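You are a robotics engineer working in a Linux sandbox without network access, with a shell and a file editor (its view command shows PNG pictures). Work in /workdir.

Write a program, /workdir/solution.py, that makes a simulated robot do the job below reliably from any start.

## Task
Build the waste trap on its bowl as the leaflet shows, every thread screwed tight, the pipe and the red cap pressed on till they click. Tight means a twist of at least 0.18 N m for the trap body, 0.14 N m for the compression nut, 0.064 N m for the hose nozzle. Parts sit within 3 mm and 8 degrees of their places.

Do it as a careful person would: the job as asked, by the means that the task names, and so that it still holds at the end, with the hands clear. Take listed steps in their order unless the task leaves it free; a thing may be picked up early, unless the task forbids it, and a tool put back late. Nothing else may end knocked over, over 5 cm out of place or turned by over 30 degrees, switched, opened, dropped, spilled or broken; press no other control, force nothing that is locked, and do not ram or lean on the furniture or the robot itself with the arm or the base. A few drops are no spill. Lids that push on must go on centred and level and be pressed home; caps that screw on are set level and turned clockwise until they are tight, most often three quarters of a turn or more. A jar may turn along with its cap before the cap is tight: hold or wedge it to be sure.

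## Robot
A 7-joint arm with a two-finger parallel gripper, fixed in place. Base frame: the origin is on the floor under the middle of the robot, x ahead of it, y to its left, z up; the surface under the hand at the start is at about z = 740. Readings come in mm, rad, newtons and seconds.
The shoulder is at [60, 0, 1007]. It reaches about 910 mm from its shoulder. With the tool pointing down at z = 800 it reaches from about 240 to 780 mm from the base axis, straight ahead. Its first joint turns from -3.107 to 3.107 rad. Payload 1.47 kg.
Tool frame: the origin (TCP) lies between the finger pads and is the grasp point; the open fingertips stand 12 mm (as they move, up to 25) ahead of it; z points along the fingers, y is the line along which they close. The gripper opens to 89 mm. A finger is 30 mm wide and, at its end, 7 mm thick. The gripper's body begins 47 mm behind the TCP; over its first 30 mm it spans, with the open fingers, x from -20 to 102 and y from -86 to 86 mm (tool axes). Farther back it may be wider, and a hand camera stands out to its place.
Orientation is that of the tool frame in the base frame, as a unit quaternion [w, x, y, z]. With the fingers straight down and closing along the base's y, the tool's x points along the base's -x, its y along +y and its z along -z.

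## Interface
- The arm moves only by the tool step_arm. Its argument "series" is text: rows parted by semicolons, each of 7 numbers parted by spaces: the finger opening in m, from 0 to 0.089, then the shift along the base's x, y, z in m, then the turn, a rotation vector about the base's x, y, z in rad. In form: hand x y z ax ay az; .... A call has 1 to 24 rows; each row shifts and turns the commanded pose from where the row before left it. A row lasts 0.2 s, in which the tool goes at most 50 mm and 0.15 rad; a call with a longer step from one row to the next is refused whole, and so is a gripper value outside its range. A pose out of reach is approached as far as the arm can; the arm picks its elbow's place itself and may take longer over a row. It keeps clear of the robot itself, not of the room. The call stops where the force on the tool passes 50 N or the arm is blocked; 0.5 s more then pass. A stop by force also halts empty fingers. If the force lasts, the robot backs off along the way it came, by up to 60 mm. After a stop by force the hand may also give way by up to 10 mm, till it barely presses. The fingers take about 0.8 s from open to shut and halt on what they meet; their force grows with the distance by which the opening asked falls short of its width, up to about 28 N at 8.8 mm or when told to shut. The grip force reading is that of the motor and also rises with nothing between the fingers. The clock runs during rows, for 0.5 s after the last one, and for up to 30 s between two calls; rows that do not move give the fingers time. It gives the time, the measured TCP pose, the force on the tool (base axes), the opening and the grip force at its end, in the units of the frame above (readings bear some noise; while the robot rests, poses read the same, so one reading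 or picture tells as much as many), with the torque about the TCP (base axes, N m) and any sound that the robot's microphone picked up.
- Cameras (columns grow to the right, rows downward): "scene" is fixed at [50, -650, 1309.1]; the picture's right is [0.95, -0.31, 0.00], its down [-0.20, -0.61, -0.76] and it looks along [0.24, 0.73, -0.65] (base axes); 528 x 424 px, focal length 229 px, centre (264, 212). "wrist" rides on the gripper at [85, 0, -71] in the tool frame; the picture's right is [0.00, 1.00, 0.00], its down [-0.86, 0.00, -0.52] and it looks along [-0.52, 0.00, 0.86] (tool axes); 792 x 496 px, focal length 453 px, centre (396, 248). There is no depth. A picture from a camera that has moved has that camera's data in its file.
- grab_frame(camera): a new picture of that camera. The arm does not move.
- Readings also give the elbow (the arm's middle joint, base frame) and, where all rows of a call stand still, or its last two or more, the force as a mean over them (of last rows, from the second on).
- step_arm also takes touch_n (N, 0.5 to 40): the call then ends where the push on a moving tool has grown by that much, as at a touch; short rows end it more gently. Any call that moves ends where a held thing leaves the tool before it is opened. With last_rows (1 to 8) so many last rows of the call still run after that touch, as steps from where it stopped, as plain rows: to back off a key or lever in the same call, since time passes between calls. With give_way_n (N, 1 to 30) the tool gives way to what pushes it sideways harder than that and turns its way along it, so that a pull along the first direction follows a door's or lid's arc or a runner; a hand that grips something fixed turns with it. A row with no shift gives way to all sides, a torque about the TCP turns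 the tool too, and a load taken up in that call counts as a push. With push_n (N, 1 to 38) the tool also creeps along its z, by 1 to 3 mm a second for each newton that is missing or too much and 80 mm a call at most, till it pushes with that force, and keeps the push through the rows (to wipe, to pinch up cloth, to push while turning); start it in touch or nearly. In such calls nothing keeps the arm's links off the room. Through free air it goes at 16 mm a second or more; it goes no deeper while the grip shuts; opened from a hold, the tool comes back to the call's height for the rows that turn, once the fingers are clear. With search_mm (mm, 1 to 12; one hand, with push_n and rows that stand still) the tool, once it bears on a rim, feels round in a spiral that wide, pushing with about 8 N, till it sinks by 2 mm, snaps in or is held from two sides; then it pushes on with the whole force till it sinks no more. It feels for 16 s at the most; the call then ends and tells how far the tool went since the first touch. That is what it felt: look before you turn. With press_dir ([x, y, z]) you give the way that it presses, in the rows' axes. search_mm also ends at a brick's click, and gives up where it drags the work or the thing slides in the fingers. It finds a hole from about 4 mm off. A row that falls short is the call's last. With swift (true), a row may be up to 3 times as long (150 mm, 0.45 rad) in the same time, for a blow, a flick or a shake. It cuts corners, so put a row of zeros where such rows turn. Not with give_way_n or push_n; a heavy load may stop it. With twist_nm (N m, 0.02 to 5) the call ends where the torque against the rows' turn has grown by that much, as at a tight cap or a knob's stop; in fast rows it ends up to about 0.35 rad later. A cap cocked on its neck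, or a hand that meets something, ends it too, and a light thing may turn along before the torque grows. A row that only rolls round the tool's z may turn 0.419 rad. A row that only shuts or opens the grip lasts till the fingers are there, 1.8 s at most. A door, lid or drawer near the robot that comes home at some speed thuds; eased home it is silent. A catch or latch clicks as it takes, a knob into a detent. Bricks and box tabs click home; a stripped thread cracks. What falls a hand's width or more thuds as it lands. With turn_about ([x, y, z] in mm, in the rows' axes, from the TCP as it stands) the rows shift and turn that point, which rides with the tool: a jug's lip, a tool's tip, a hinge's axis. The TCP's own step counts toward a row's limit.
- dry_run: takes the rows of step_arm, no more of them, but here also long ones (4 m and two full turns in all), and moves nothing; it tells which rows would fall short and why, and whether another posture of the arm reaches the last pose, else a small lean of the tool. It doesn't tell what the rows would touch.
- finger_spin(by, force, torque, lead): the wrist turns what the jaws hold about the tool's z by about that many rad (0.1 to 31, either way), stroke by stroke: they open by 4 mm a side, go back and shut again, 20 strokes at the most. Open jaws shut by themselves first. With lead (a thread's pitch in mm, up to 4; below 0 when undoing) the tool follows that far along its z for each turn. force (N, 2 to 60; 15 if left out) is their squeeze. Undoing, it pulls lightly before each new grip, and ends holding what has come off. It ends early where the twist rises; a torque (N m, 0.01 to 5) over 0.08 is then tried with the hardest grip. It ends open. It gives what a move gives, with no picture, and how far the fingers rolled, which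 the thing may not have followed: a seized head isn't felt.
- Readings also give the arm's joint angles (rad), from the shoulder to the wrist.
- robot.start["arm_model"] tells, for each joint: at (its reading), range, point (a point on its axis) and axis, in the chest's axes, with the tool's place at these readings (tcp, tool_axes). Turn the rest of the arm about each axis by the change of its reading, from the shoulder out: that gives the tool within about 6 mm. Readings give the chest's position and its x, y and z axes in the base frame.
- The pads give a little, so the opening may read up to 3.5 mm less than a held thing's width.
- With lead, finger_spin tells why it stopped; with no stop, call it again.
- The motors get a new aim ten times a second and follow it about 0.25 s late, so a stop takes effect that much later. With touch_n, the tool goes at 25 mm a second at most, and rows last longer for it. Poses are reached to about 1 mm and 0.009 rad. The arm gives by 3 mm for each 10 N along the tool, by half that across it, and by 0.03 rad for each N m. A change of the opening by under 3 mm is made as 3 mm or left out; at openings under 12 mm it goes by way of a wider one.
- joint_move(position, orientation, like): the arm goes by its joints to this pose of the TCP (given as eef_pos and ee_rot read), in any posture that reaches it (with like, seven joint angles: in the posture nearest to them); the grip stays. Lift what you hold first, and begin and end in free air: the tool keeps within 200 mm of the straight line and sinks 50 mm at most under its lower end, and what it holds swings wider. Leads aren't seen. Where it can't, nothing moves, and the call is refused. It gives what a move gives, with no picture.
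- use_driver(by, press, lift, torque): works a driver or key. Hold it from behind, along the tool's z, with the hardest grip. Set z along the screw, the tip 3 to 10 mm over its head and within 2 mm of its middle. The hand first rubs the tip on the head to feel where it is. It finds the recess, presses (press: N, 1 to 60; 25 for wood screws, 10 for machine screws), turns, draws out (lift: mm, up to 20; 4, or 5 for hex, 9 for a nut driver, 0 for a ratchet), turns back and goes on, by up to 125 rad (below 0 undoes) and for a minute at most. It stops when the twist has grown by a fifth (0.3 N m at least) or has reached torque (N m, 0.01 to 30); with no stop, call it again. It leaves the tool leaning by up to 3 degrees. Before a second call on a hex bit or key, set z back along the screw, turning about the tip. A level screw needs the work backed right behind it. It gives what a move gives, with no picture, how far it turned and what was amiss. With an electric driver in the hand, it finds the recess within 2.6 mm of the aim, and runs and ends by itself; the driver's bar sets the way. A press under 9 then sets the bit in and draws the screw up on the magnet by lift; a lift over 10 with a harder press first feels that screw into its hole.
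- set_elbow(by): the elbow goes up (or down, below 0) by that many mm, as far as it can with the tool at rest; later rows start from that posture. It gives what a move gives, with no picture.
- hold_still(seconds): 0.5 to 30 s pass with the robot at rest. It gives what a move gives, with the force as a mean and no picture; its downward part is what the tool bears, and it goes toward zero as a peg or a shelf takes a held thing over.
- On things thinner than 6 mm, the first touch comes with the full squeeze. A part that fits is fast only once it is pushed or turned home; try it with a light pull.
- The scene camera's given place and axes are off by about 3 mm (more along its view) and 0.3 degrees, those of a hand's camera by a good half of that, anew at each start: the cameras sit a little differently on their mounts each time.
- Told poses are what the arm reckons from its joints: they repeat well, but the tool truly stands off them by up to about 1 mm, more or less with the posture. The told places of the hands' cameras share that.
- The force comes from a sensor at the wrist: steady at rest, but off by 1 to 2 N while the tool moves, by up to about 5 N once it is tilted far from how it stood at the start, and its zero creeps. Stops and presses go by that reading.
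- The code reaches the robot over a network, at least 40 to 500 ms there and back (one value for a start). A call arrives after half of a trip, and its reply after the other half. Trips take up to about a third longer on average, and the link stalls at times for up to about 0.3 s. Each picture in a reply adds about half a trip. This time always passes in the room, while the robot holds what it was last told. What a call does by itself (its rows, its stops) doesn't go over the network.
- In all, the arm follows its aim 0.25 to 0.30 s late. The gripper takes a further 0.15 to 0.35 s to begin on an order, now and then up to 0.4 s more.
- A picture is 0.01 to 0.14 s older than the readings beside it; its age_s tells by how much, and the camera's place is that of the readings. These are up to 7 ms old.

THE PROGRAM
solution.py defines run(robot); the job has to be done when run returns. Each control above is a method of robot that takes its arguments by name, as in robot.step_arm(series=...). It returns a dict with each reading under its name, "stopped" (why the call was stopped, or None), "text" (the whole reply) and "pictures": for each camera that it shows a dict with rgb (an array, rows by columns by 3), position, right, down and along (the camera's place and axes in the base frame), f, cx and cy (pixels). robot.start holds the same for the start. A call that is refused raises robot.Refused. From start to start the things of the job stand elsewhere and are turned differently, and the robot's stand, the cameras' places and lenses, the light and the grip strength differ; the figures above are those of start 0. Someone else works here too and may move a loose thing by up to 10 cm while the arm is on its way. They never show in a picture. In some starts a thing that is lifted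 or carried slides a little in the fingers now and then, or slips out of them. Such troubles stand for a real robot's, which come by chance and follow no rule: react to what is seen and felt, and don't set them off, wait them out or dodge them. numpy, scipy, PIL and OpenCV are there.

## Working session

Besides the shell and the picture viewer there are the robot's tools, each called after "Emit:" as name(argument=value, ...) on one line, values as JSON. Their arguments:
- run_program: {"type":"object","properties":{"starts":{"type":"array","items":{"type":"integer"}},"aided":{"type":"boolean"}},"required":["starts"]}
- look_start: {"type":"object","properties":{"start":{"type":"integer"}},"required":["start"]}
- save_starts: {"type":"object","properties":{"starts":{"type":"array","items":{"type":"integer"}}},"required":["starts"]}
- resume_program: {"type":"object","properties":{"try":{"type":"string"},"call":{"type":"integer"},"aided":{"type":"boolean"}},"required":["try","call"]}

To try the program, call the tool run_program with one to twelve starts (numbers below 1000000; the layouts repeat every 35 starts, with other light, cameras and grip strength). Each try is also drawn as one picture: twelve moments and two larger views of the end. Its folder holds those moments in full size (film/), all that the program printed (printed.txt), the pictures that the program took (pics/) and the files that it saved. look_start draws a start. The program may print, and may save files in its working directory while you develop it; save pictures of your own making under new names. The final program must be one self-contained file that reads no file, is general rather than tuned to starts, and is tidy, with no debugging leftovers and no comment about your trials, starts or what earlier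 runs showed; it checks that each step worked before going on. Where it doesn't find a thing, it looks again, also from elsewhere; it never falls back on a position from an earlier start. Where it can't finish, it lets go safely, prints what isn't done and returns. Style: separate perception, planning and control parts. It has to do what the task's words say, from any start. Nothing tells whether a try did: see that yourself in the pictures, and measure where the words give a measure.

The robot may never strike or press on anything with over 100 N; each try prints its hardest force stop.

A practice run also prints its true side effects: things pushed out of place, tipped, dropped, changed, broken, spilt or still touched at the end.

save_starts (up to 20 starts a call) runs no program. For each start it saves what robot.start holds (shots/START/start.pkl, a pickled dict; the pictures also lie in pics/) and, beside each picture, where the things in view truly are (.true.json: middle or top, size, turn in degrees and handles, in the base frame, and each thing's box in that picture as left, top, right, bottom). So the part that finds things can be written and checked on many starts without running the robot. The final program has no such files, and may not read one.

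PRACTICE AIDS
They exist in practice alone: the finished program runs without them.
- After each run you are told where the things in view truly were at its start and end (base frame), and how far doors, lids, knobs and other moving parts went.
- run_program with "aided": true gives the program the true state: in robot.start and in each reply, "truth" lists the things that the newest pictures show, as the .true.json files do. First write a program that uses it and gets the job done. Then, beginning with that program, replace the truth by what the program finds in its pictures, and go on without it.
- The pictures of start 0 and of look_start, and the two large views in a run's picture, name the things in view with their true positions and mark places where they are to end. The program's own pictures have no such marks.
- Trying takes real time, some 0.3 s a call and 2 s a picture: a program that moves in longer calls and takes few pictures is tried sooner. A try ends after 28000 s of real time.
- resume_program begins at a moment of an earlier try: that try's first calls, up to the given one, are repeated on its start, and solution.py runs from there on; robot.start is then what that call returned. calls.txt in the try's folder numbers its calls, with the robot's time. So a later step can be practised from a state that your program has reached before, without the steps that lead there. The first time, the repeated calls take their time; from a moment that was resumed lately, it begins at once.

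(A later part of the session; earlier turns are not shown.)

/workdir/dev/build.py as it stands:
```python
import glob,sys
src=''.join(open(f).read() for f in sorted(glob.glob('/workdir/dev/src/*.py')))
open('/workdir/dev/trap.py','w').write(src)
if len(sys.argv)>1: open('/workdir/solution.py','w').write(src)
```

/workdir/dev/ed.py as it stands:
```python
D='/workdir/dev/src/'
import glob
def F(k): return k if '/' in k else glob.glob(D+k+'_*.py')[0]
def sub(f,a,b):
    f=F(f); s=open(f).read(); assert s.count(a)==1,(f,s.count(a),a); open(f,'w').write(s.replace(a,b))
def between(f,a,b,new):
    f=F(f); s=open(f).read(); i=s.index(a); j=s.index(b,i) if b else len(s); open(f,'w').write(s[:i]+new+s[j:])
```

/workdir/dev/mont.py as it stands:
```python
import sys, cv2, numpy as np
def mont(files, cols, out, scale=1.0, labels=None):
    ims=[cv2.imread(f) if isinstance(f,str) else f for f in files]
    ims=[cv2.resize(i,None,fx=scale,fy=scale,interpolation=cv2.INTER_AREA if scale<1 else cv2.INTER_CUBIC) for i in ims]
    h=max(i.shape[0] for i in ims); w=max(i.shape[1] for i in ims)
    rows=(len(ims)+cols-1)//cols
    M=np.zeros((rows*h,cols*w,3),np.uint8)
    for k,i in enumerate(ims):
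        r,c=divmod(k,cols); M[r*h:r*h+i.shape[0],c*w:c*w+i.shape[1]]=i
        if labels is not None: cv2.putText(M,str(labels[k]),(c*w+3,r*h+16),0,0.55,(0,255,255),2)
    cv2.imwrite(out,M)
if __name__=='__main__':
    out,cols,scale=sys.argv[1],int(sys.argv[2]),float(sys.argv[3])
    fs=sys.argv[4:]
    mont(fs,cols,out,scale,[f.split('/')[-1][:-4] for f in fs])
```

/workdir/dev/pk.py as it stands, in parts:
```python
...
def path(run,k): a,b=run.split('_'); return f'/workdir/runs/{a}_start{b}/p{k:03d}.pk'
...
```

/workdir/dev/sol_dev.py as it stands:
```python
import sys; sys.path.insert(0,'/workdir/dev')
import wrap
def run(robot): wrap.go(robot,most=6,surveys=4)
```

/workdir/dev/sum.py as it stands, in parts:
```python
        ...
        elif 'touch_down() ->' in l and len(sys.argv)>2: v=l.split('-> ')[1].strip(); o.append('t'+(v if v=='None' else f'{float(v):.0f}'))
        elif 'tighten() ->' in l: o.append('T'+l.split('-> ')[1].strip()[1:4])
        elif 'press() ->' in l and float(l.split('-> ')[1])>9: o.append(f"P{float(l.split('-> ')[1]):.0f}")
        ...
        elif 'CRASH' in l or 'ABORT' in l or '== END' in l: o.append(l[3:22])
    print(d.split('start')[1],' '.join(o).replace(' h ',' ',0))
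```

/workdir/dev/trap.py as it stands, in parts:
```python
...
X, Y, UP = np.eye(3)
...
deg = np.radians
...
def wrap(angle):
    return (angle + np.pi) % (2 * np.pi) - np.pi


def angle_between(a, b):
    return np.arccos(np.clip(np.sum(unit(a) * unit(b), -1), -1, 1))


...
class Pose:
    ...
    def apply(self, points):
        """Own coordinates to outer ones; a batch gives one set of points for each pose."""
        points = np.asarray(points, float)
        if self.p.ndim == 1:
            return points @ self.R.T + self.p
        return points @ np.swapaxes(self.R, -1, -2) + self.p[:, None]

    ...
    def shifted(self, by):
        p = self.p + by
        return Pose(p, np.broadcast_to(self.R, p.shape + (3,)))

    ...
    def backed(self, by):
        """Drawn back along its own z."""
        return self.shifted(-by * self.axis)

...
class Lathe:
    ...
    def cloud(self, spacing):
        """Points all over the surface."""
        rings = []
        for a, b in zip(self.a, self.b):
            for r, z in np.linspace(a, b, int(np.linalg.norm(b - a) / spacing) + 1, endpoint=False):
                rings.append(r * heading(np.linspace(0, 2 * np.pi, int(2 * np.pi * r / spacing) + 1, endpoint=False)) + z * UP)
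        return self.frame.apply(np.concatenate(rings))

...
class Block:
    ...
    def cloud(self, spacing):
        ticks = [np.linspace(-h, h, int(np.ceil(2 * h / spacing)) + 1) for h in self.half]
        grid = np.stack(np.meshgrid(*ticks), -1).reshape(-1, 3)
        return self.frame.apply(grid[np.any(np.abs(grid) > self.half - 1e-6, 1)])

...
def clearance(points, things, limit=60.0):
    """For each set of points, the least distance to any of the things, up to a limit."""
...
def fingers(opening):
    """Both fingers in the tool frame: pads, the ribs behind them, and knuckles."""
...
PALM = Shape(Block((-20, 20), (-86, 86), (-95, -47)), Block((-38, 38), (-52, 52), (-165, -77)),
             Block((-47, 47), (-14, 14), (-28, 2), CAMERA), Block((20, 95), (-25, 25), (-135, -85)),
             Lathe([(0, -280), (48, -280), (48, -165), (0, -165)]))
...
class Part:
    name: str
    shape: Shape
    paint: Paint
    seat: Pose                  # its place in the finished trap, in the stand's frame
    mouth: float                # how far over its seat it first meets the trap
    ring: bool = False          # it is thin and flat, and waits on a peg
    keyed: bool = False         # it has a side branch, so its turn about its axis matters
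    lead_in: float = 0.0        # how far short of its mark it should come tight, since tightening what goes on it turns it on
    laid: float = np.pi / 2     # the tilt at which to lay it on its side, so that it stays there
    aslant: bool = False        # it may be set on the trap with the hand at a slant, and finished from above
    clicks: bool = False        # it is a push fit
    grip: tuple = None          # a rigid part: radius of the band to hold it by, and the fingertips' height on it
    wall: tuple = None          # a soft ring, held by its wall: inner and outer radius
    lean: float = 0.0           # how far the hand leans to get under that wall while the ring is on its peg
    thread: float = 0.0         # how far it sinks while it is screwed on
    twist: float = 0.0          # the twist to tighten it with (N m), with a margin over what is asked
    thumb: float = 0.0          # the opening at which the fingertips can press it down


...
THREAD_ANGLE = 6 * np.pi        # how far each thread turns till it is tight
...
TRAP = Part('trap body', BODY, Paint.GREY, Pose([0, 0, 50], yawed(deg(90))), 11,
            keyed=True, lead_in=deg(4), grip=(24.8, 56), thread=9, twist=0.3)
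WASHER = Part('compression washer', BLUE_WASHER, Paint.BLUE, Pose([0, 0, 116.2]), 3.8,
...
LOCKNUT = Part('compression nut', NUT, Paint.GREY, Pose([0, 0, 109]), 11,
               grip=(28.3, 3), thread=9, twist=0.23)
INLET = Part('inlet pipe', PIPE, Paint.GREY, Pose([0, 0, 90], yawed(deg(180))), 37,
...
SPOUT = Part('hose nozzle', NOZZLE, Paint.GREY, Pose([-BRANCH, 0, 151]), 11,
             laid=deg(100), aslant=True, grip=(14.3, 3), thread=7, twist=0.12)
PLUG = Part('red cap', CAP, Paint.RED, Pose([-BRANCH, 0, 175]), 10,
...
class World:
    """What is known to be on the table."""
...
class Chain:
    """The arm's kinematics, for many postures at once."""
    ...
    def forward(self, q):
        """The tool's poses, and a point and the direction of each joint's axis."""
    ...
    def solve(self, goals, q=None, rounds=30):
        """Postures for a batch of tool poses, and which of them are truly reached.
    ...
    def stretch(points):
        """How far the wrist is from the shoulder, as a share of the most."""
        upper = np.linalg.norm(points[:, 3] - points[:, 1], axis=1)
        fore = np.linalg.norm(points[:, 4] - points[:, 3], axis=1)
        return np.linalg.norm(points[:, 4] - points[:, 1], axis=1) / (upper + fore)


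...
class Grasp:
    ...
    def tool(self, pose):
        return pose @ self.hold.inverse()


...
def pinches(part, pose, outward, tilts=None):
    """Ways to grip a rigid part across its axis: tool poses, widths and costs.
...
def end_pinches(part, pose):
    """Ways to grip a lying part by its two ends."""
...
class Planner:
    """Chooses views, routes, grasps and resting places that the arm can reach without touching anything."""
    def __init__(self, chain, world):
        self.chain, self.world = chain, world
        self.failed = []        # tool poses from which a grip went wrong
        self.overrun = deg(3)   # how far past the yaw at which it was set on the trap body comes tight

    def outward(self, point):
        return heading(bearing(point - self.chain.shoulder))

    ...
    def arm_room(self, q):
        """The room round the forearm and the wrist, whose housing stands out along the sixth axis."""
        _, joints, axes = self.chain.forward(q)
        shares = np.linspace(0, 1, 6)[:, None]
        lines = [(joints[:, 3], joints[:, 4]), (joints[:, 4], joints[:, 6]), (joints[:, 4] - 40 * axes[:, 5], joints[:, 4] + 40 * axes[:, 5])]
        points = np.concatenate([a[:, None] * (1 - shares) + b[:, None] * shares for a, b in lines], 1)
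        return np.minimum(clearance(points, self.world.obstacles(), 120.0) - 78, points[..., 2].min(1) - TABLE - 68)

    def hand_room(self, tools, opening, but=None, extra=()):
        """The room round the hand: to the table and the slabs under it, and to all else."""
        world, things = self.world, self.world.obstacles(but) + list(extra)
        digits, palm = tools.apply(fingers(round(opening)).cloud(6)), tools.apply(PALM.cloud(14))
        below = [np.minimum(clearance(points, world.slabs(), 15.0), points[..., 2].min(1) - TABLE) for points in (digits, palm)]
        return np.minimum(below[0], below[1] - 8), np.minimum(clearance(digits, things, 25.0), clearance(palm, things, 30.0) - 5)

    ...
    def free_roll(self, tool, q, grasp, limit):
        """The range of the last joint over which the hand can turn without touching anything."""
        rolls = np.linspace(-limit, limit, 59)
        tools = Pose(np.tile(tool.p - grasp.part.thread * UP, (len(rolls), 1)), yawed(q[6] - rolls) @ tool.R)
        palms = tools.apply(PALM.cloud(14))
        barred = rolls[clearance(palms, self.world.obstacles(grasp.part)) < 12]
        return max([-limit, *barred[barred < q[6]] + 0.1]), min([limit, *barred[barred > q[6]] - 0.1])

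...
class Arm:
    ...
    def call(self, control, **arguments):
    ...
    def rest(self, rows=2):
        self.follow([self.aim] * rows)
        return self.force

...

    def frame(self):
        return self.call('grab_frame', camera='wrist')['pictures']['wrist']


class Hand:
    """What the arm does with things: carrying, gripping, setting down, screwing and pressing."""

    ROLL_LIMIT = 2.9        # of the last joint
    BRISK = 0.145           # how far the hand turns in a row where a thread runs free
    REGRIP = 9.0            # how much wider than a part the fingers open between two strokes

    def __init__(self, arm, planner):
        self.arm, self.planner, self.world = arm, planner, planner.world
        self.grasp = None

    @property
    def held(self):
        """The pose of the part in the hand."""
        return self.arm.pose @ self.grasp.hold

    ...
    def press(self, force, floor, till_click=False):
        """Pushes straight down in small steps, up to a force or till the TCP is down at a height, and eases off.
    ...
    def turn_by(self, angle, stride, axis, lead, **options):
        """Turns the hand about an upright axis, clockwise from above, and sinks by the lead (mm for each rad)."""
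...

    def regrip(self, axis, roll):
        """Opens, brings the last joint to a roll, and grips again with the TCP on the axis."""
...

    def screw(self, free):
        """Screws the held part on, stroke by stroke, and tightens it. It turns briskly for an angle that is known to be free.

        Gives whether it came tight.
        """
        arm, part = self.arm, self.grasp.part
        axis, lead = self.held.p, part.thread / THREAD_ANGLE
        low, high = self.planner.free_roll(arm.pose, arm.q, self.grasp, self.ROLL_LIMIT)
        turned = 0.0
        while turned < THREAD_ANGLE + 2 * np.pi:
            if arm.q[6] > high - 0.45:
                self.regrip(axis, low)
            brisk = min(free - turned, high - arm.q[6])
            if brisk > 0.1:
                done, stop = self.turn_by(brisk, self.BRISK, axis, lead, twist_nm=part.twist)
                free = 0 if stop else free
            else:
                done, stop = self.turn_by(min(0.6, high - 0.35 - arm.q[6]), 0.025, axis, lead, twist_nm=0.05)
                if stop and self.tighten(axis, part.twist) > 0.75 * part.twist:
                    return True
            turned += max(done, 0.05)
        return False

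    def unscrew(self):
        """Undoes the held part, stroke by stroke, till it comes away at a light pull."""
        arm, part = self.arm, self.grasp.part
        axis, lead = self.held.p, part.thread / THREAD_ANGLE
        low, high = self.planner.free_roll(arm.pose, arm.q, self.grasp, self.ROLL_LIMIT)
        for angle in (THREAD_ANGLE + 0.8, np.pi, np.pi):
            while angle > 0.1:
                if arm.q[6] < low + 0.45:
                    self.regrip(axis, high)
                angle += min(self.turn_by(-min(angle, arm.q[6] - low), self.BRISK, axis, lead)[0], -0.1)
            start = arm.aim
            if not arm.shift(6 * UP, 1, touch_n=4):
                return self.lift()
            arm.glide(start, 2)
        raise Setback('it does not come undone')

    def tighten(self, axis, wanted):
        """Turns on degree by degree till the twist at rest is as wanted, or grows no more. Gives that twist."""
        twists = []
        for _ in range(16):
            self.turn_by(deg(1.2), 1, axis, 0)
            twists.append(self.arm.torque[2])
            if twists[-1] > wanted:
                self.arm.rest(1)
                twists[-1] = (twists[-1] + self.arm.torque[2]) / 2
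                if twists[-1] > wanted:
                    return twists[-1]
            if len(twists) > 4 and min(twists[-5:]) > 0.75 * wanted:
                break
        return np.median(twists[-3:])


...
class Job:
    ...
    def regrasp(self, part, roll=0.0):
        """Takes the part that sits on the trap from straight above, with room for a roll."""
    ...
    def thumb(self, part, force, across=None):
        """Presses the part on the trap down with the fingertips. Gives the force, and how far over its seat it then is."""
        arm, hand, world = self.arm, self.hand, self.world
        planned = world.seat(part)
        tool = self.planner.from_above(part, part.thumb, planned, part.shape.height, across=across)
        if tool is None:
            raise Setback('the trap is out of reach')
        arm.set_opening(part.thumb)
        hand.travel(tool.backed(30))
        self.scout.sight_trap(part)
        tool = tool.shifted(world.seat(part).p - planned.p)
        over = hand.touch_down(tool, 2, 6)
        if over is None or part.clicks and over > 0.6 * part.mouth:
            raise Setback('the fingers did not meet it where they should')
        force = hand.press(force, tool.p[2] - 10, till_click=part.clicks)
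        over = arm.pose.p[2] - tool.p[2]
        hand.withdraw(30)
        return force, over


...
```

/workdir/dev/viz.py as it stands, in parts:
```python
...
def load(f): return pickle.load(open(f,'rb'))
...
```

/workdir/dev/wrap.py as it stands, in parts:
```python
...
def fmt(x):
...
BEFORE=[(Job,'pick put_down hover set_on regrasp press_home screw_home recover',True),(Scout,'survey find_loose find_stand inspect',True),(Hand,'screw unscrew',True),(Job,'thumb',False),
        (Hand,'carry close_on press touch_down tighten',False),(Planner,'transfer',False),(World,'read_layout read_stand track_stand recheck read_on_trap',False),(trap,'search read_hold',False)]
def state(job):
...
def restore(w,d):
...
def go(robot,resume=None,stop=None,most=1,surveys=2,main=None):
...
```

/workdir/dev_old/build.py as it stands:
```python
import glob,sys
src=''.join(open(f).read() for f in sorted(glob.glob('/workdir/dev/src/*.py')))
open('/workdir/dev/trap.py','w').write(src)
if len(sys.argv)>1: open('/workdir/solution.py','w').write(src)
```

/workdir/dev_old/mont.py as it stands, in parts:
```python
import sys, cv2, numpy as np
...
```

```bash
cd /workdir
cp -r dev/src dev/src_v3; python3 - <<'E'
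import sys; sys.path.insert(0,'dev')
from ed import *
sub('50',"""    def frame(self):""","""    def spin(self, angle, twist, pitch):
        \"\"\"Screws on with the hardest grip, and ends open. Gives whether the twist came up to the one asked for.\"\"\"
        reply = self.call('finger_spin', by=angle, force=60, torque=twist, lead=pitch)
        self.aim, self.opening = self.pose, self.width
        return 'rose to the torque' in reply['text']

    def frame(self):""")
between('50',"    def screw(self, free):","    def unscrew(self):",'''    def screw(self, free):
        """Screws the held part on, stroke by stroke, and tightens it. It turns briskly for an angle that is known to be free.

        Gives whether it came tight.
        """
        arm, part = self.arm, self.grasp.part
        axis, lead = self.held.p, part.thread / THREAD_ANGLE
        low, high = self.planner.free_roll(arm.pose, arm.q, self.grasp, self.ROLL_LIMIT)
        turned = 0.0
        while turned < THREAD_ANGLE + 2 * np.pi:
            if arm.q[6] > high - self.LAST_TURN - 0.2:
                self.regrip(axis, low)
            brisk = min(free - turned, high - arm.q[6])
            if brisk > 0.1:
                done, stop = self.turn_by(brisk, self.BRISK, axis, lead, twist_nm=part.twist)
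                free = 0 if stop else free
            else:
                done, stop = self.turn_by(min(0.6, high - self.LAST_TURN - arm.q[6]), 0.025, axis, lead, twist_nm=0.05)
                if stop:
                    if all(arm.spin(self.LAST_TURN / 2, part.twist, 2 * np.pi * lead) for _ in range(2)):
                        return True
                    self.regrip(axis, arm.q[6])
            turned += max(done, 0.2)
        return False

''')
between('50',"\n    def tighten(self, axis, wanted):",None,'')
sub('50',"    REGRIP = 9.0 ","    LAST_TURN = 0.8         # the roll that is kept in hand for tightening\n    REGRIP = 9.0 ")
sub('15',"lead_in=deg(4), grip=(24.8, 56), thread=9, twist=0.3","lead_in=deg(2), grip=(24.8, 56), thread=9, twist=0.3")
sub('15',"thread=9, twist=0.23","thread=9, twist=0.3")
sub('15',"thread=7, twist=0.12","thread=7, twist=0.18")
sub('40',"self.overrun = deg(3) ","self.overrun = deg(5) ")
sub('60',"""        force = hand.press(force, tool.p[2] - 10, till_click=part.clicks)
""","""        force = hand.press(force, tool.p[2] - 10, till_click=part.clicks) if part.clicks or over > 1 else 0
""")
sub('60',"Presses the part on the trap down with the fingertips. Gives the force, and how far over its seat it then is.\"\"\"","Presses the part on the trap down with the fingertips, unless it is felt to lie flat already.\n\n        Gives the force, and how far over its seat it then is.\n        \"\"\"")
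E
python3 dev/build.py
cat > solution.py <<'E'
import sys; sys.path.insert(0,'/workdir/dev')
import wrap as dev
from trap import *
def main(job):
    arm,hand,world=job.arm,job.hand,job.world
    part=LOCKNUT
    world.perched[part]=world.built.pop(part)
    job.regrasp(part)
    axis=hand.held.p
    def look(tag):
        arm.rest(1); arm.frame()
        print(tag,f"j7={np.degrees(arm.q[6]):.1f} Tz={arm.torque[2]} w={arm.width} p={arm.pose.p}",[dev.S['truth'][n]['yaw'] for n in ('trap bowl stand','trap body','compression nut')])
    def spin(by,tq):
        t=dev.S['t']; r=arm.call('finger_spin',by=by,force=60,torque=tq,lead=3); print(by,tq,round(dev.S['t']-t),[l for l in r['text'].splitlines() if l.split(':')[0] not in dev.SKIP],r['stopped']); arm.aim=arm.pose; arm.opening=arm.width; look('spun')
    look('grip')
    spin(0.4,0.3); spin(0.4,0.3); spin(0.4,0.3)
    hand.regrip(axis,2.5); look('regrip'); spin(0.4,0.3)
    hand.regrip(axis,0); look('regrip')
    spin(0.4,0.9)
    hand.regrip(axis,0.5); hand.turn_by(-0.7,0.1,axis,0.48); look('undone')
    spin(0.4,0.3); spin(0.4,0.3); spin(0.4,0.3)
def run(robot): dev.go(robot,resume='/workdir/runs/037_start8/ck4.pk',main=main)
E
grep '= inlet pipe' runs/037_start8/log.txt
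```

```text
== ======== inlet pipe call 278 cpu 82
```

Emit:
resume_program(try="037_start8", call=278, aided=true)

```text
start 8: the program ran to its end; ended at 673 s after 52 calls; force stops 0; side effects: none; picture: runs/043_start8/film.png
truly, at the start (base frame, mm): trap bowl stand middle [358.0, 354.0, 770.0], turned 7.0 degrees; sealing ring middle [162.0, 489.0, 768.0], turned -41.0 degrees; compression washer middle [87.0, 555.0, 769.0], turned -41.0 degrees; flat washer middle [520.0, 72.0, 768.0], turned -49.0 degrees; trap body middle [298.0, 614.0, 787.0], turned 60.0 degrees; compression nut middle [121.0, 666.0, 761.0], turned -167.0 degrees; inlet pipe middle [587.0, 200.0, 797.0], turned -49.0 degrees; hose nozzle middle [609.0, 84.0, 769.0], turned -46.0 degrees; blanking cap middle [553.0, 325.0, 758.0], turned -112.0 degrees; trap leaflet middle [567.0, 585.0, 873.0], turned -49.0 degrees; inlet parts board middle [533.0, 164.0, 759.0], turned -49.0 degrees
truly, at the end (base frame, mm): trap bowl stand middle [356.0, 354.0, 770.0], turned -1.0 degrees; compression washer middle [356.0, 354.0, 860.0], turned -86.0 degrees; trap body middle [357.0, 367.0, 825.0], turned -2.0 degrees; compression nut middle [356.0, 354.0, 858.0], turned 138.0 degrees; inlet parts board middle [533.0, 164.0, 759.0], turned -49.0 degrees; trap leaflet middle [567.0, 585.0, 873.0], turned -49.0 degrees; trap parts board middle [171.0, 575.0, 754.0], turned -41.0 degrees
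grip j7=4.6 Tz=0.03 w=56.8 p=[358.1 355.  873.6] [7.0, 10.0, 164.0]
0.4 0.3 15 ['fingers rolled: 0.227', 'strokes: 2', 'stopped: the twist at the wrist rose to the torque asked for'] the twist at the wrist rose to the torque asked for
spun j7=25.6 Tz=0.02 w=71.1 p=[358.5 354.7 873.4] [7.0, 8.0, 145.0]
0.4 0.3 14 ['fingers rolled: 0.017', 'strokes: 2', 'stopped: the twist at the wrist rose to the torque asked for'] the twist at the wrist rose to the torque asked for
spun j7=31.3 Tz=0.03 w=70.7 p=[358.4 354.6 873.8] [7.0, 8.0, 146.0]
0.4 0.3 14 ['fingers rolled: 0.105', 'strokes: 2', 'stopped: the twist at the wrist rose to the torque asked for'] the twist at the wrist rose to the torque asked for
spun j7=40.9 Tz=0.03 w=70.4 p=[358.1 354.5 874.3] [6.0, 6.0, 145.0]
regrip j7=142.8 Tz=0.01 w=56.8 p=[357.6 355.1 874.6] [6.0, 6.0, 145.0]
0.4 0.3 21 ['fingers rolled: 0.017', 'strokes: 2', 'stopped: the twist at the wrist rose to the torque asked for'] the twist at the wrist rose to the torque asked for
spun j7=94.7 Tz=0.03 w=71.7 p=[357.  355.1 875.1] [6.0, 6.0, 144.0]
regrip j7=0.2 Tz=0.04 w=56.8 p=[357.8 354.9 875.1] [6.0, 6.0, 144.0]
0.4 0.9 6 ['fingers rolled: 0.401', 'strokes: 1'] None
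spun j7=23.0 Tz=0.04 w=70.7 p=[357.7 354.8 875.1] [0.0, -1.0, 135.0]
undone j7=-11.1 Tz=0.01 w=56.8 p=[357.3 356.2 875.7] [0.0, -1.0, 176.0]
0.4 0.3 6 ['fingers rolled: 0.401', 'strokes: 1'] None
spun j7=12.3 Tz=0.05 w=70.7 p=[357.3 356.5 875.5] [0.0, -1.0, 153.0]
0.4 0.3 15 ['fingers rolled: 0.227', 'strokes: 2', 'stopped: the twist at the wrist rose to the torque asked for'] the twist at the wrist rose to the torque asked for
spun j7=31.3 Tz=0.03 w=71.1 p=[358.4 355.4 876. ] [-1.0, -2.0, 138.0]
0.4 0.3 14 ['fingers rolled: 0.017', 'strokes: 2', 'stopped: the twist at the wrist rose to the torque asked for'] the twist at the wrist rose to the torque asked for
spun j7=36.7 Tz=0.04 w=71.1 p=[358.4 355.1 876.2] [-1.0, -2.0, 138.0]
```

```bash
cd /workdir
python3 - <<'E'
import sys; sys.path.insert(0,'dev')
from ed import *
between('50',"    def screw(self, free):","    def unscrew(self):",'''    def screw(self, free):
        """Screws the held part on: briskly for an angle that is known to be free, then with care. Gives whether it came tight."""
        arm, part = self.arm, self.grasp.part
        axis, lead = self.held.p, part.thread / THREAD_ANGLE
        low, high = self.planner.free_roll(arm.pose, arm.q, self.grasp, self.ROLL_LIMIT)
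        while free > 0.1:
            if arm.q[6] > high - 0.45:
                self.regrip(axis, low)
            done, stop = self.turn_by(min(free, high - arm.q[6]), self.BRISK, axis, lead, twist_nm=part.firm)
            free = 0 if stop else free - max(done, 0.1)
        for _ in range(20):
            if arm.q[6] > high - self.LAST_TURN:
                self.regrip(axis, (low + high - self.LAST_TURN) / 2)
            if self.tighten(part):
                return True
        return False

    def tighten(self, part):
        """Turns a part on a little, and firmly home if it is then tight. Gives whether it is.

        The firm twist is tried in short turns, since the stand may slip round before it is reached.
        """
        spin = functools.partial(self.arm.spin, pitch=2 * np.pi * part.thread / THREAD_ANGLE)
        if not spin(0.6, 1.15 * part.twist):
            return False
        spin(0.25, part.firm)
        return spin(0.25, part.firm) or spin(0.15, 1.15 * part.twist)

''')
sub('50',"LAST_TURN = 0.8 ","LAST_TURN = 1.3 ")
sub('15',"grip=(24.8, 56), thread=9, twist=0.3","grip=(24.8, 56), thread=9, twist=0.18, firm=0.32")
sub('15',"thread=9, twist=0.3)","thread=9, twist=0.14, firm=0.3)")
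sub('15',"thread=7, twist=0.18","thread=7, twist=0.064, firm=0.18")
sub('15',"    twist: float = 0.0          # the twist to tighten it with (N m), with a margin over what is asked\n","    twist: float = 0.0          # the twist at which it counts as tight (N m)\n    firm: float = 0.0           # the twist that takes it to the end of its thread, so that it stays tight\n")
sub('/workdir/dev/wrap.py',"(Hand,'carry close_on press touch_down tighten',False)","(Hand,'carry close_on press touch_down',False),(Arm,'spin',False)")
sub('/workdir/dev/sum.py',"elif 'tighten() ->' in l: o.append('T'+l.split('-> ')[1].strip()[1:4])","elif ' spin(' in l: o.append('+' if 'True' in l else '-')")
sub('/workdir/dev/sum.py',".replace(' h ',' ',0))",".replace('+ +','++').replace('- -','--').replace('+ +','++').replace('- +','-+'))")
E
cat > dev/yw.py <<'E'
"""true relative yaws after each part: stand, body-stand, nut-body, pipe-stand, nozzle-pipe"""
import pickle,glob,sys
W=lambda a:(a+180)%360-180
for dd in sorted(glob.glob(f'/workdir/runs/{sys.argv[1]}_start*'),key=lambda d:int(d.split('start')[1])):
    rows=[];last=None
    def row(d,n):
        y=lambda k:d[k]['yaw'] if k in d else 0
        s=y('trap bowl stand'); return (s,W(y('trap body')-s) if n>=2 else None,W(y('compression nut')-y('trap body')) if n>=4 else None,W(y('inlet pipe')-s) if n>=5 else None,W(y('hose nozzle')-y('inlet pipe')) if n>=6 else None)
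    for f in sorted(glob.glob(dd+'/p*.pk')):
        r=pickle.load(open(f,'rb')); d=r['truth']; n=len(r['state']['built'])
        if n!=last and last is not None: rows.append(row(pd,n))
        last=n; pd=d
    rows.append(row(pd,n+1))
    print(dd.split('start')[1],' | '.join(k+' '+' '.join(f'{r[i]:.0f}' for r in (rows if i else rows[:1]+rows[-1:]) if r[i] is not None) for i,k in enumerate(('stand','body','nut','pipe','nozzle'))))
E
python3 dev/build.py; python3 dev/yw.py 037; cp dev/sol_dev.py solution.py; python3 dev/smoke.py | head -1; sed -n 95,145p dev/src/40_plan.py; W=200 dev/v.sh 037_28 '= trap body' 'recover' | head -30
```

```text
8 stand 7 7 | body 5 5 3 3 3 3 3 | nut 154 154 154 154 154 | pipe -2 -2 -2 -2 | nozzle 0 0 0
9 stand 144 144 | body 6 6 2 3 2 2 2 | nut -29 -30 -30 -30 -30 | pipe -2 -2 -2 -2 | nozzle 155 155 155
11 stand 94 94 | body 6 6 4 4 4 4 7 | nut -18 -18 -18 -18 -18 | pipe 0 0 0 3 | nozzle 26 26 26
12 stand 170 170 | body 2 2 0 0 -1 -1 -1 | nut -87 -87 -87 -87 -87 | pipe 0 0 0 0 | nozzle -114 -114 -114
13 stand 37 37 | body 5 5 2 2 2 2 2 | nut -87 -87 -87 -87 -87 | pipe -1 -2 -1 -1 | nozzle 37 36 36
14 stand -49 -49 | body 6 6 3 3 3 3 2 | nut 162 162 162 162 161 | pipe 1 1 1 0 | nozzle 98 98 98
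15 stand 61 61 | body 4 4 2 3 2 2 2 | nut 50 49 49 49 49 | pipe -1 -1 -1 -1 | nozzle 58 58 58
16 stand 156 156 | body 5 6 0 0 0 0 0 | nut -108 -108 -108 -108 -108 | pipe -2 -2 -2 -2 | nozzle -136 -136 -136
17 stand -96 -96 | body 7 7 4 4 4 4 4 | nut 19 19 19 19 19 | pipe 0 0 0 0 | nozzle 136 136 136
28 stand 154 154 | body 164 | nut  | pipe  | nozzle 
smoke ok
    chord = np.sqrt(inner ** 2 - 15 ** 2)       # where the inner pad's corners meet the wall
    width, tools, costs = outer - chord, [], []
    ways = [(part.lean, BOSS + 0.6)] if on_peg(pose) else itertools.product(deg([0, 11, 22]), (0.6, 1.6, 2.6))
    for lean, height in ways:
        R = turn(-lean * X) @ DOWN
        tip = np.array([0, chord + 0.4, height]) - R @ [0, 0.85 - width / 2, fingertip(width)]
        tools += [Pose(tip, R), Pose(tip, R @ yawed(np.pi))]
        costs.append(0.5 * lean + 0.3 * height)
    tools = all_round(pose, tools)
    return tools, np.full(len(tools), width), np.repeat(costs, len(tools) // len(costs))


def on_peg(pose):
    return abs(pose.p[2] - TABLE - PEG) < 2.5 and pose.tilt < deg(8)


def resting_turn(grasp, tilts):
    """The rotation of a held part, but for its yaw, that has its axis at one of some tilts and the hand most upright."""
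    hold = grasp.hold
    R = pitched(min(wrap(np.array(tilts) + np.arctan2(hold.axis[0], -hold.axis[2])), key=abs)) @ DOWN @ hold.R
    return swing(R[:, 2], UP) @ R if grasp.part.ring else R


class Relief:
    """The heights of things on a grid over the table, each widened by two cells."""

    CELL, COUNT = 9.0, 280

    def __init__(self, things):
        heights = np.full((self.COUNT, self.COUNT), TABLE)
        for shape, pose in things:
            points = pose.apply(shape.cloud(6))
            np.maximum.at(heights, self.cells(points), points[:, 2])
        self.heights = ndimage.maximum_filter(heights, 5)

    def cells(self, points):
        return tuple(np.moveaxis(np.clip(points[..., :2] / self.CELL + self.COUNT / 2, 0, self.COUNT - 1).astype(int), -1, 0))

    def under(self, points):
        return self.heights[self.cells(points)]


MOST_DROP = 4.0         # how far over the table a part may be let go when the fingers reach lower than it
WALL_SQUEEZE = 5.5      # how much narrower than a ring's wall the fingers are told to shut
WALL_SLACK = 5.5        # how much wider than a ring's wall the fingers come
SLACKS = (14, 4), (8, 1)    # how much wider than a rigid part they come, and the room they need then
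STANDOFF = 50.0         # how far from a grasp the hand stops to look
HOVER = 22.0            # how far over the trap a part waits while both are measured
HEADROOM = 20.0         # how far over other things a part is carried


= ======== trap body call 93 cpu 46
= find_loose(trap body) #93 t=144
= search(trap body [pic20 pic21]) -> S(<[355.6 803.8 772.8] t96.0 y-77.6> o0.93 s0.49 m1.18) mid[392.3 799.1 767.6] true@0:[392.0, 799.0, 767.0] t95 y-42.0 z[729.0, 804.0] cpu6
= find_loose -> <[355.6 803.8 772.8] t96.0 y-77.6> 
= transfer() -> None cpu3
= recover() #103 t=158
```

```bash
cd /workdir; python3 dev/pk.py 2 0.75 037_28:20 037_28:21; cat /tmp/t4.py | head -30; sed -n 168,215p dev/src/40_plan.py; cat dev/src/30_chain.py | sed -n 1,81p
```

```text
import sys; sys.path.insert(0,'/workdir/dev')
from data import *
for s in [int(a) for a in sys.argv[1:]]:
    w,ch=world_of(s); w.left={}; pl=Planner(ch,w); o=f'{s:2d}'
    for part in PARTS:
        t0=time.process_time(); o+=f' |{part.name[-4:]}'
        if part not in w.loose: o+=' unseen'
        else:
          for k in range(4):
            v=pl.views(w.loose[part].apply(part.shape.middle),250,part)
            if not v: o+=' NOVIEW'; break
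            pose=w.loose[part]; t=pl.transfer(part,pose,v[-1][1])
            if t is None: o+=f' FAIL(t{np.degrees(pose.tilt):.0f})'; break
            a=t.grasp.tool(pose); end=t.rest if t.rest is not None else pl.over_seat(t.grasp); b=t.grasp.tool(end)
            tl=lambda T: np.degrees(angle_between(T.axis,-UP))*np.sign(T.R[2,0]+1e-3)
            if t.rest is not None or abs(tl(a))>5 and not part.ring: o+=f" {np.degrees(pose.tilt):.0f}>{np.degrees(end.tilt):.0f}({tl(a):.0f},{tl(b):.0f})"
            del w.loose[part]
            A,B=a.shifted(25*UP),b.shifted((30 if t.rest is not None else part.mouth+HOVER)*UP)
            qa=ch.solve(Pose.stack([A]),ch.solve(Pose.stack([a.backed(50)]))[0][0])[0][0]; qb=ch.solve(Pose.stack([B]))[0][0]
            way=pl.low_way(A,qa,B,qb,t.grasp)
            if way is None: o+=' NOLOW'+('' if pl.route(qa,qb,0,t.grasp) else ' NOROUTE')
            if t.rest is None: break
            w.loose[part]=t.rest
        w.loose.pop(part,None); w.built[part]=part.seat
        if time.process_time()-t0>8: o+=f' {time.process_time()-t0:.0f}s'
    print(o.replace(' |ring |',' |').replace('|sher ','').replace('|body |','|').replace('| nut |','|').replace('|zzle |','|'),flush=True)
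            reached &= (np.linalg.norm(tools.p - failed.p, axis=1) > 70) | (np.einsum('nij,ij->n', tools.R, failed.R) < 2.85)
        strain = 0.02 * q[:, 6] ** 2 + 0.1 * q[:, 4] ** 2 + 0.5 * np.maximum(0.3 - np.abs(q[:, 5]), 0)
        strain += 5 * np.maximum(self.chain.stretch(points) - 0.95, 0) + 0.01 * np.maximum(25 - room, 0)
        return q, np.where(reached & (np.abs(q[:, 6]) < 2.75) & (room > 0), strain, np.inf)

    def arm_room(self, q):
        """The room round the forearm and the wrist, whose housing stands out along the sixth axis."""
        _, joints, axes = self.chain.forward(q)
        shares = np.linspace(0, 1, 6)[:, None]
        lines = [(joints[:, 3], joints[:, 4]), (joints[:, 4], joints[:, 6]), (joints[:, 4] - 40 * axes[:, 5], joints[:, 4] + 40 * axes[:, 5])]
        points = np.concatenate([a[:, None] * (1 - shares) + b[:, None] * shares for a, b in lines], 1)
        return np.minimum(clearance(points, self.world.obstacles(), 120.0) - 78, points[..., 2].min(1) - TABLE - 68)

    def hand_room(self, tools, opening, but=None, extra=()):
        """The room round the hand: to the table and the slabs under it, and to all else."""
        world, things = self.world, self.world.obstacles(but) + list(extra)
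        digits, palm = tools.apply(fingers(round(opening)).cloud(6)), tools.apply(PALM.cloud(14))
        below = [np.minimum(clearance(points, world.slabs(), 15.0), points[..., 2].min(1) - TABLE) for points in (digits, palm)]
        return np.minimum(below[0], below[1] - 8), np.minimum(clearance(digits, things, 25.0), clearance(palm, things, 30.0) - 5)

    # ---- routes

    @staticmethod
    def bulk(opening, grasp):
        """Points all over the hand and what it holds, in the tool frame."""
        load = [grasp.hold.apply(grasp.part.shape.cloud(8))] if grasp else []
        return np.vstack([fingers(round(opening)).cloud(10), PALM.cloud(20), *load])

    def raised(self, q, height, opening, grasp, back=0.0):
        """A posture over the given one with everything above a height, drawn in as far as reach demands."""
        tool = self.chain.forward(q)[0][0].backed(back)
        rise = max(height - tool.apply(self.bulk(opening, grasp))[:, 2].min(), 0)
        if rise + back < 3:
            return q
        options = tool.shifted(rise * UP - np.outer([0, 30, -40, 60, -80, 100, 150], self.outward(tool.p)))
        postures, reached = self.chain.solve(options, q)
        return postures[reached.argmax()] if reached.any() else None

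    def legs(self, start, goal):
        """Postures that split a joint move till the tool neither sags nor strays far from the straight line."""
        points = self.chain.forward(np.linspace(start, goal, 9))[0].p
        sag = points[[0, -1], 2].min() - points[:, 2].min()
        if sag < 25 and np.linalg.norm(points - np.linspace(points[0], points[-1], 9), axis=1).max() < 120:
            return [goal]
        return self.legs(start, (start + goal) / 2) + self.legs((start + goal) / 2, goal)

    def route(self, start, goal, opening, grasp):
        """Postures that lead from one posture to another over everything on the table, or None."""


# ======================================================================================
# Planning
# ======================================================================================

class Chain:
    """The arm's kinematics, for many postures at once."""

    JOINT_MARGIN = 0.07
    EASE = np.array([0, 0, 1.0, 0, 0.5, 0, 0])      # joints that are best kept near zero

    def __init__(self, start):
        model = start['arm_model']
        chest = Pose(start['chest position'], np.array(start['chest axes']).T)
        self.at = np.array(model['at'])
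        self.low, self.high = np.array(model['range']).T
        self.points = chest.apply(model['point'])
        self.axes = unit(np.array(model['axis']) @ chest.R.T)
        tool_axes = Rotation.from_matrix(np.array(model['tool_axes']).T).as_matrix()
        self.tool = chest @ Pose(model['tcp'], tool_axes)
        self.shoulder = self.points[1]

    def forward(self, q):
        """The tool's poses, and a point and the direction of each joint's axis."""
        q = np.atleast_2d(q)
        R, t = np.tile(np.eye(3), (len(q), 1, 1)), np.zeros((len(q), 3))
        points, axes = np.empty((len(q), 7, 3)), np.empty((len(q), 7, 3))
        for i, (point, axis) in enumerate(zip(self.points, self.axes)):
            points[:, i], axes[:, i] = R @ point + t, R @ axis
            cross = np.cross(np.eye(3), axis)
            angle = (q[:, i] - self.at[i])[:, None, None]
            R = R @ (np.eye(3) + np.sin(angle) * cross + (1 - np.cos(angle)) * (cross @ cross))
            t = points[:, i] - R @ point
        return Pose(t, R) @ self.tool, points, axes

    def seed(self, goals):
        """Elbow-up postures that face the goals, with the last joint rolled to suit."""
        q = np.tile([0, 0.4, 0, 1.7, 0, 1.0, 0], (len(goals), 1))
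        q[:, 0] = bearing(goals.p - 200 * goals.axis - self.shoulder)
        have = self.forward(q)[0].R
        relative = np.swapaxes(have, 1, 2) @ goals.R
        q[:, 6] = np.arctan2(relative[:, 1, 0] - relative[:, 0, 1], relative[:, 0, 0] + relative[:, 1, 1])
        return q

    def solve(self, goals, q=None, rounds=30):
        """Postures for a batch of tool poses, and which of them are truly reached.

        Without q the easiest posture is sought; with q, the one that follows on from it.
        """
        free = q is None
        q = self.seed(goals) if free else np.array(np.broadcast_to(q, (len(goals), 7)))
        for k in range(rounds + 1):
            tool, points, axes = self.forward(q)
            miss = np.hstack([(goals.p - tool.p) / 300, turn_vector(goals.R @ np.swapaxes(tool.R, 1, 2))])
            if k == rounds:
                break
            J = np.concatenate([np.cross(axes, tool.p[:, None] - points) / 300, axes], 2).swapaxes(1, 2)
            ease = -0.3 * self.EASE * q if free and k < rounds - 6 else np.zeros_like(q)
            wanted = miss - np.einsum('nij,nj->ni', J, ease)
            gram = J @ J.swapaxes(1, 2) + 0.002 * np.eye(6)
            step = ease + np.einsum('nij,ni->nj', J, np.linalg.solve(gram, wanted[..., None])[..., 0])
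            q = q + step * np.minimum(1, 0.4 / np.maximum(np.abs(step).max(1, keepdims=True), 1e-9))
            q[:, :6] = np.clip(q[:, :6], self.low[:6], self.high[:6])
        if free:
            q[:, 6] = wrap(q[:, 6])
        inside = np.all((q > self.low + self.JOINT_MARGIN) & (q < self.high - self.JOINT_MARGIN), 1)
        return q, inside & (np.abs(miss).max(1) < 0.002) & (self.stretch(points) < 0.99)

    def yielding(self, q):
        """The way in which the TCP yields to an upward force, for each mm that it rises."""
        tool, points, axes = self.forward(q)
        J = np.cross(axes[0], tool.p - points[0])
        return J.T @ J[:, 2] / (J[:, 2] @ J[:, 2])

    @staticmethod
    def stretch(points):
        """How far the wrist is from the shoulder, as a share of the most."""
        upper = np.linalg.norm(points[:, 3] - points[:, 1], axis=1)
        fore = np.linalg.norm(points[:, 4] - points[:, 3], axis=1)
        return np.linalg.norm(points[:, 4] - points[:, 1], axis=1) / (upper + fore)
```

View /workdir/out/m.png

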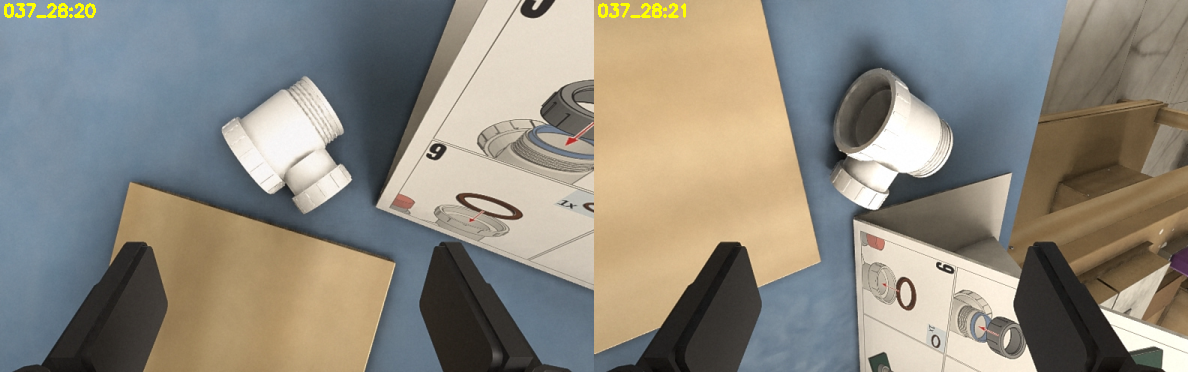

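```bash
cd /workdir; cat dev/pk.py | head -20; cat > /tmp/t5.py <<'E'
import sys,pickle; sys.path.insert(0,'/workdir/dev')
import wrap as dev
from trap import *
r=pickle.load(open('/workdir/runs/037_start28/p021.pk','rb')); w=World(); dev.restore(w,r['state'])
pl=Planner(Chain(pickle.load(open('/workdir/shots/28/start.pkl','rb'))),w)
part=TRAP; pose=w.loose[part]; print(dev.fmt(pose),pose.R.round(2))
def why(tools,widths,costs,slack):
    q,ok=pl.chain.solve(tools); q2,ok2=pl.chain.solve(tools.shifted(40*UP)); q3,ok3=pl.chain.solve(tools.backed(50))
    print(len(tools),'reach',ok.sum(),(ok&ok2).sum(),(ok&ok2&ok3).sum())
    k=np.flatnonzero(ok)
    for i in k[np.argsort(costs[k])][:14]:
        t=tools[[i]]; wd=widths[i]
        own=[clearance(t.backed(b).apply(np.vstack([fingers(round(o+1)).cloud(6),PALM.cloud(14)])),[(part.shape,pose)],5.0)[0] for o,b in((wd,0),(wd+slack,0),(wd+slack,18))]
        print(f'slant{np.degrees(angle_between(t.axis,-UP))[0]:.0f} w{wd:.0f} up{ok2[i]:d} j7 {q[i,6]:.1f} arm{pl.arm_room(q[[i]])[0]:.0f} own',np.round(own,1),'room',np.round(pl.hand_room(t,wd+slack,part),1).ravel(),'st',pl.chain.stretch(pl.chain.forward(q[i])[1]).round(2))
why(*end_pinches(part,pose),8)
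for tilts in ([0],[part.laid,-part.laid]): why(*pinches(part,pose,pl.outward(pose.p),tilts),8)
E
python3 /tmp/t5.py
```

```text
import pickle,cv2,numpy as np,sys,glob
sys.path.insert(0,'/workdir/dev')
from mont import mont
def path(run,k): a,b=run.split('_'); return f'/workdir/runs/{a}_start{b}/p{k:03d}.pk'
def raw(run,k): return pickle.load(open(path(run,k),'rb'))
def img(run,k): return cv2.imdecode(raw(run,k)['png'],1)
def picture(run,k,world=None):
    import trap,wrap as dev
    d=raw(run,k); w=world or trap.World()
    g=None if world else dev.restore(w,d['state'])
    d['rgb']=cv2.imdecode(d['png'],1); p=trap.Picture(d,w.lens,trap.Pose(*d['tool']),d['w']); p.rgb=d['rgb']; p.truth=d['truth']; p.grasp=g
    return p,w
if __name__=='__main__':
    crop=None; args=sys.argv[3:]
    if args[0].startswith('c'): crop=list(map(int,args[0][1:].split(','))); args=args[1:]
    ims=[img(a.split(':')[0],int(a.split(':')[1]))[:,:,::-1] for a in args]
    if crop: ims=[i[crop[1]:crop[3],crop[0]:crop[2]] for i in ims]
    mont([np.ascontiguousarray(i) for i in ims],int(sys.argv[1]),'/workdir/out/m.png',float(sys.argv[2]),args)
<[355.6 801.8 774.6] t95.2 y-77.4> [[ 0.2 -0.1  1. ]
 [-1.   0.1  0.2]
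 [-0.1 -1.  -0.1]]
52 reach 0 0 0
498 reach 0 0 0
1516 reach 16 16 16
slant38 w60 up1 j7 -1.8 arm42 own [-0.9 -0.2  3.7] room [ 5.8 25. ] st [1.]
slant38 w60 up1 j7 1.3 arm42 own [-0.9 -0.2  3.7] room [ 5.8 25. ] st [1.]
slant44 w60 up1 j7 1.6 arm42 own [-7.7 -6.3 -1. ] room [ 5.5 25. ] st [1.]
slant44 w60 up1 j7 -1.5 arm42 own [-7.7 -6.3 -1. ] room [ 1.7 25. ] st [1.]
slant44 w60 up1 j7 -1.5 arm42 own [-8.8 -6.2 -1.9] room [ 5. 25.] st [1.]
slant44 w60 up1 j7 1.6 arm42 own [-8.8 -6.2 -1.9] room [ 7. 25.] st [1.]
slant44 w60 up1 j7 1.6 arm42 own [-5.3 -4.1  4.1] room [ 5.5 25. ] st [1.]
slant44 w60 up1 j7 -1.5 arm42 own [-5.3 -4.1  4.1] room [ 1.7 25. ] st [1.]
slant44 w60 up1 j7 1.6 arm42 own [-8.6 -5.   2.7] room [ 7. 25.] st [1.]
slant44 w60 up1 j7 -1.5 arm42 own [-8.6 -5.   2.7] room [ 4.9 25. ] st [1.]
slant51 w60 up1 j7 -1.2 arm42 own [-8.9 -4.7  2.5] room [-13.3  25. ] st [1.]
slant51 w60 up1 j7 1.9 arm42 own [-8.9 -4.7  2.5] room [ 1.5 25. ] st [1.]
slant51 w60 up1 j7 -1.2 arm42 own [-6.6 -4.9  5. ] room [-13.2  25. ] st [1.]
slant51 w60 up1 j7 1.9 arm42 own [-6.6 -4.9  5. ] room [ 1.5 25. ] st [1.]
```

```bash
cd /workdir; cat dev/src/10_shapes.py | sed -n 1,75p; grep -n "^BODY\|^PIPE\|^NUT\|^NOZZLE\|^CAP" -A5 dev/src/10_shapes.py | cut -c1-190
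```

```text
# ======================================================================================
# Shapes: what the things on the table look like
# ======================================================================================

def box_distance(*overhangs):
    """Signed distance from a box, given how far the points stand out along each of its axes."""
    return np.sqrt(sum(np.maximum(d, 0) ** 2 for d in overhangs)) + np.minimum(np.max(overhangs, 0), 0)


class Lathe:
    """A body of revolution about its frame's z.

    The profile is a closed list of (radius, height) that runs outward along the bottom,
    up the outside and back down the bore.
    """

    def __init__(self, profile, frame=None):
        self.frame = frame or Pose()
        self.a = np.array(profile, float)
        self.b = np.roll(self.a, -1, 0)
        along = unit(self.b - self.a)
        self.normal = np.column_stack([along[:, 1], -along[:, 0]])
        outer = self.normal[:, 0] > 0.3
        self.drums = np.column_stack([np.maximum(self.a, self.b)[:, 0], self.a[:, 1], self.b[:, 1]])[outer]

    def cloud(self, spacing):
        """Points all over the surface."""
        rings = []
        for a, b in zip(self.a, self.b):
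            for r, z in np.linspace(a, b, int(np.linalg.norm(b - a) / spacing) + 1, endpoint=False):
                rings.append(r * heading(np.linspace(0, 2 * np.pi, int(2 * np.pi * r / spacing) + 1, endpoint=False)) + z * UP)
        return self.frame.apply(np.concatenate(rings))

    def distance(self, points):
        """Signed distance from the body with its bore filled in."""
        local = self.frame.local(points)
        r, z = np.hypot(local[..., 0], local[..., 1]), local[..., 2]
        return np.min([box_distance(r - radius, np.maximum(low - z, z - high)) for radius, low, high in self.drums], 0)

    def edges(self, eye, spacing):
        """Rims and flanks that face the eye: points, tangents and outward normals."""
        eye = self.frame.local(eye)
        found = []
        for (r, z), after, before in zip(self.a, self.normal, np.roll(self.normal, 1, 0)):
            if r < 0.5:
                continue
            out = heading(np.linspace(0, 2 * np.pi, max(12, int(2 * np.pi * r / spacing)), endpoint=False))
            points = r * out + z * UP
            n1, n2 = before[0] * out + before[1] * UP, after[0] * out + after[1] * UP
            seen1, seen2 = (np.sum(n * (eye - points), 1) > 0 for n in (n1, n2))
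            convex = before[0] * after[1] - before[1] * after[0] > 0
            keep = ((seen1 ^ seen2) & convex) | (seen1 & seen2 & (before @ after < 0.8))
            found.append((points[keep], np.cross(UP, out)[keep], unit(n1 + n2)[keep]))
        for a, b, (nr, nz) in zip(self.a, self.b, self.normal):
            count = int(np.linalg.norm(b - a) / spacing)
            cosine = (a[0] - nz * (eye[2] - a[1]) / max(nr, 1e-6)) / max(np.hypot(*eye[:2]), 1e-6)
            if nr < 0.3 or count == 0 or abs(cosine) >= 1:
                continue
            rz = a + (b - a) * ((np.arange(count) + 0.5) / count)[:, None]
            for side in (-1, 1):
                out = heading(bearing(eye) + side * np.arccos(cosine))
                tangent, normal = nr * UP - nz * out, nr * out + nz * UP
                found.append((rz[:, :1] * out + rz[:, 1:] * UP, np.tile(tangent, (count, 1)), np.tile(normal, (count, 1))))
        points, tangents, normals = (np.concatenate(column) for column in zip(*found))
        return self.frame.apply(points), tangents @ self.frame.R.T, normals @ self.frame.R.T

    def hits(self, starts, ends):
        """Whether each line from a start to an end meets the surface."""
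        o = self.frame.local(starts)[:, None]
        d = self.frame.local(ends).reshape(-1, 1, 3) - o
        (nr, nz), (ra, za), span = self.normal.T, self.a.T, self.b - self.a
        level = nr * ra + nz * (za - o[..., 2])
        a = nr ** 2 * np.sum(d[..., :2] ** 2, -1) - (nz * d[..., 2]) ** 2
202:BODY = Shape(Lathe([(24.7, 0), (29.9, 0), (29.9, 14), (26.9, 14), (26.9, 52.5), (24.8, 54), (24.8, 70), (23.2, 70),
203-                    (23.2, 66.2), (20.1, 66.2), (20.1, 14), (24.7, 14)]),
204-             Lathe([(15, 24), (18.9, 24), (18.9, 41.8), (21.9, 41.8), (21.9, 56), (16.7, 56), (16.7, 45), (15, 45)],
205-                   sideways(33)))
206-BLUE_WASHER = Shape(Lathe([(20, 0), (22.4, 0), (22.7, 6.5), (22.2, 7), (20.5, 7), (20, 6.5)]))
207:NUT = Shape(Lathe([(25.6, 0), (28.3, 0), (28.3, 16.5), (27, 18), (21.5, 18), (20.6, 17), (20.6, 15), (25.6, 15)]))
208:PIPE = Shape(Lathe([(17, 0), (19, 0), (19.9, 1), (19.9, 76), (27.3, 76), (27.3, 90), (23.5, 90), (23.5, 80), (17, 80)]),
209-             Lathe([(0, 18), (9.5, 18), (9.5, 60), (0, 60)], sideways(52)),
210-             Lathe([(0, 42.5), (10.9, 45), (10.9, 70.5), (9.5, 72), (7.3, 72), (7.3, 55), (0, 55)], Pose([66, 0, 0])))
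211:NOZZLE = Shape(Lathe([(11.3, 0), (14.3, 0), (14.3, 13), (13.2, 14), (10.4, 14), (10.4, 23.8), (9, 24.2), (9, 33.1),
212-                      (8.2, 34), (6.4, 34), (6.4, 12), (11.3, 12)]))
213:CAP = Shape(Lathe([(8.7, 0), (11.8, 0), (11.8, 11.8), (7, 12.6), (0, 13), (0, 10), (8.7, 10)]))
214-FLAT_WASHER = Shape(Lathe([(18.3, 0), (22.9, 0), (22.9, 4), (18.3, 4)]))
215-
216-PLATE = Shape(Block((-70, 70), (-70, 70), (0, SLAB)))
217-LUG = Shape(Block((37, 51.3), (-7, 7), (14, 28)))
218-STAND = Shape(*BOWL.pieces, *PLATE.pieces, *LUG.pieces)
```

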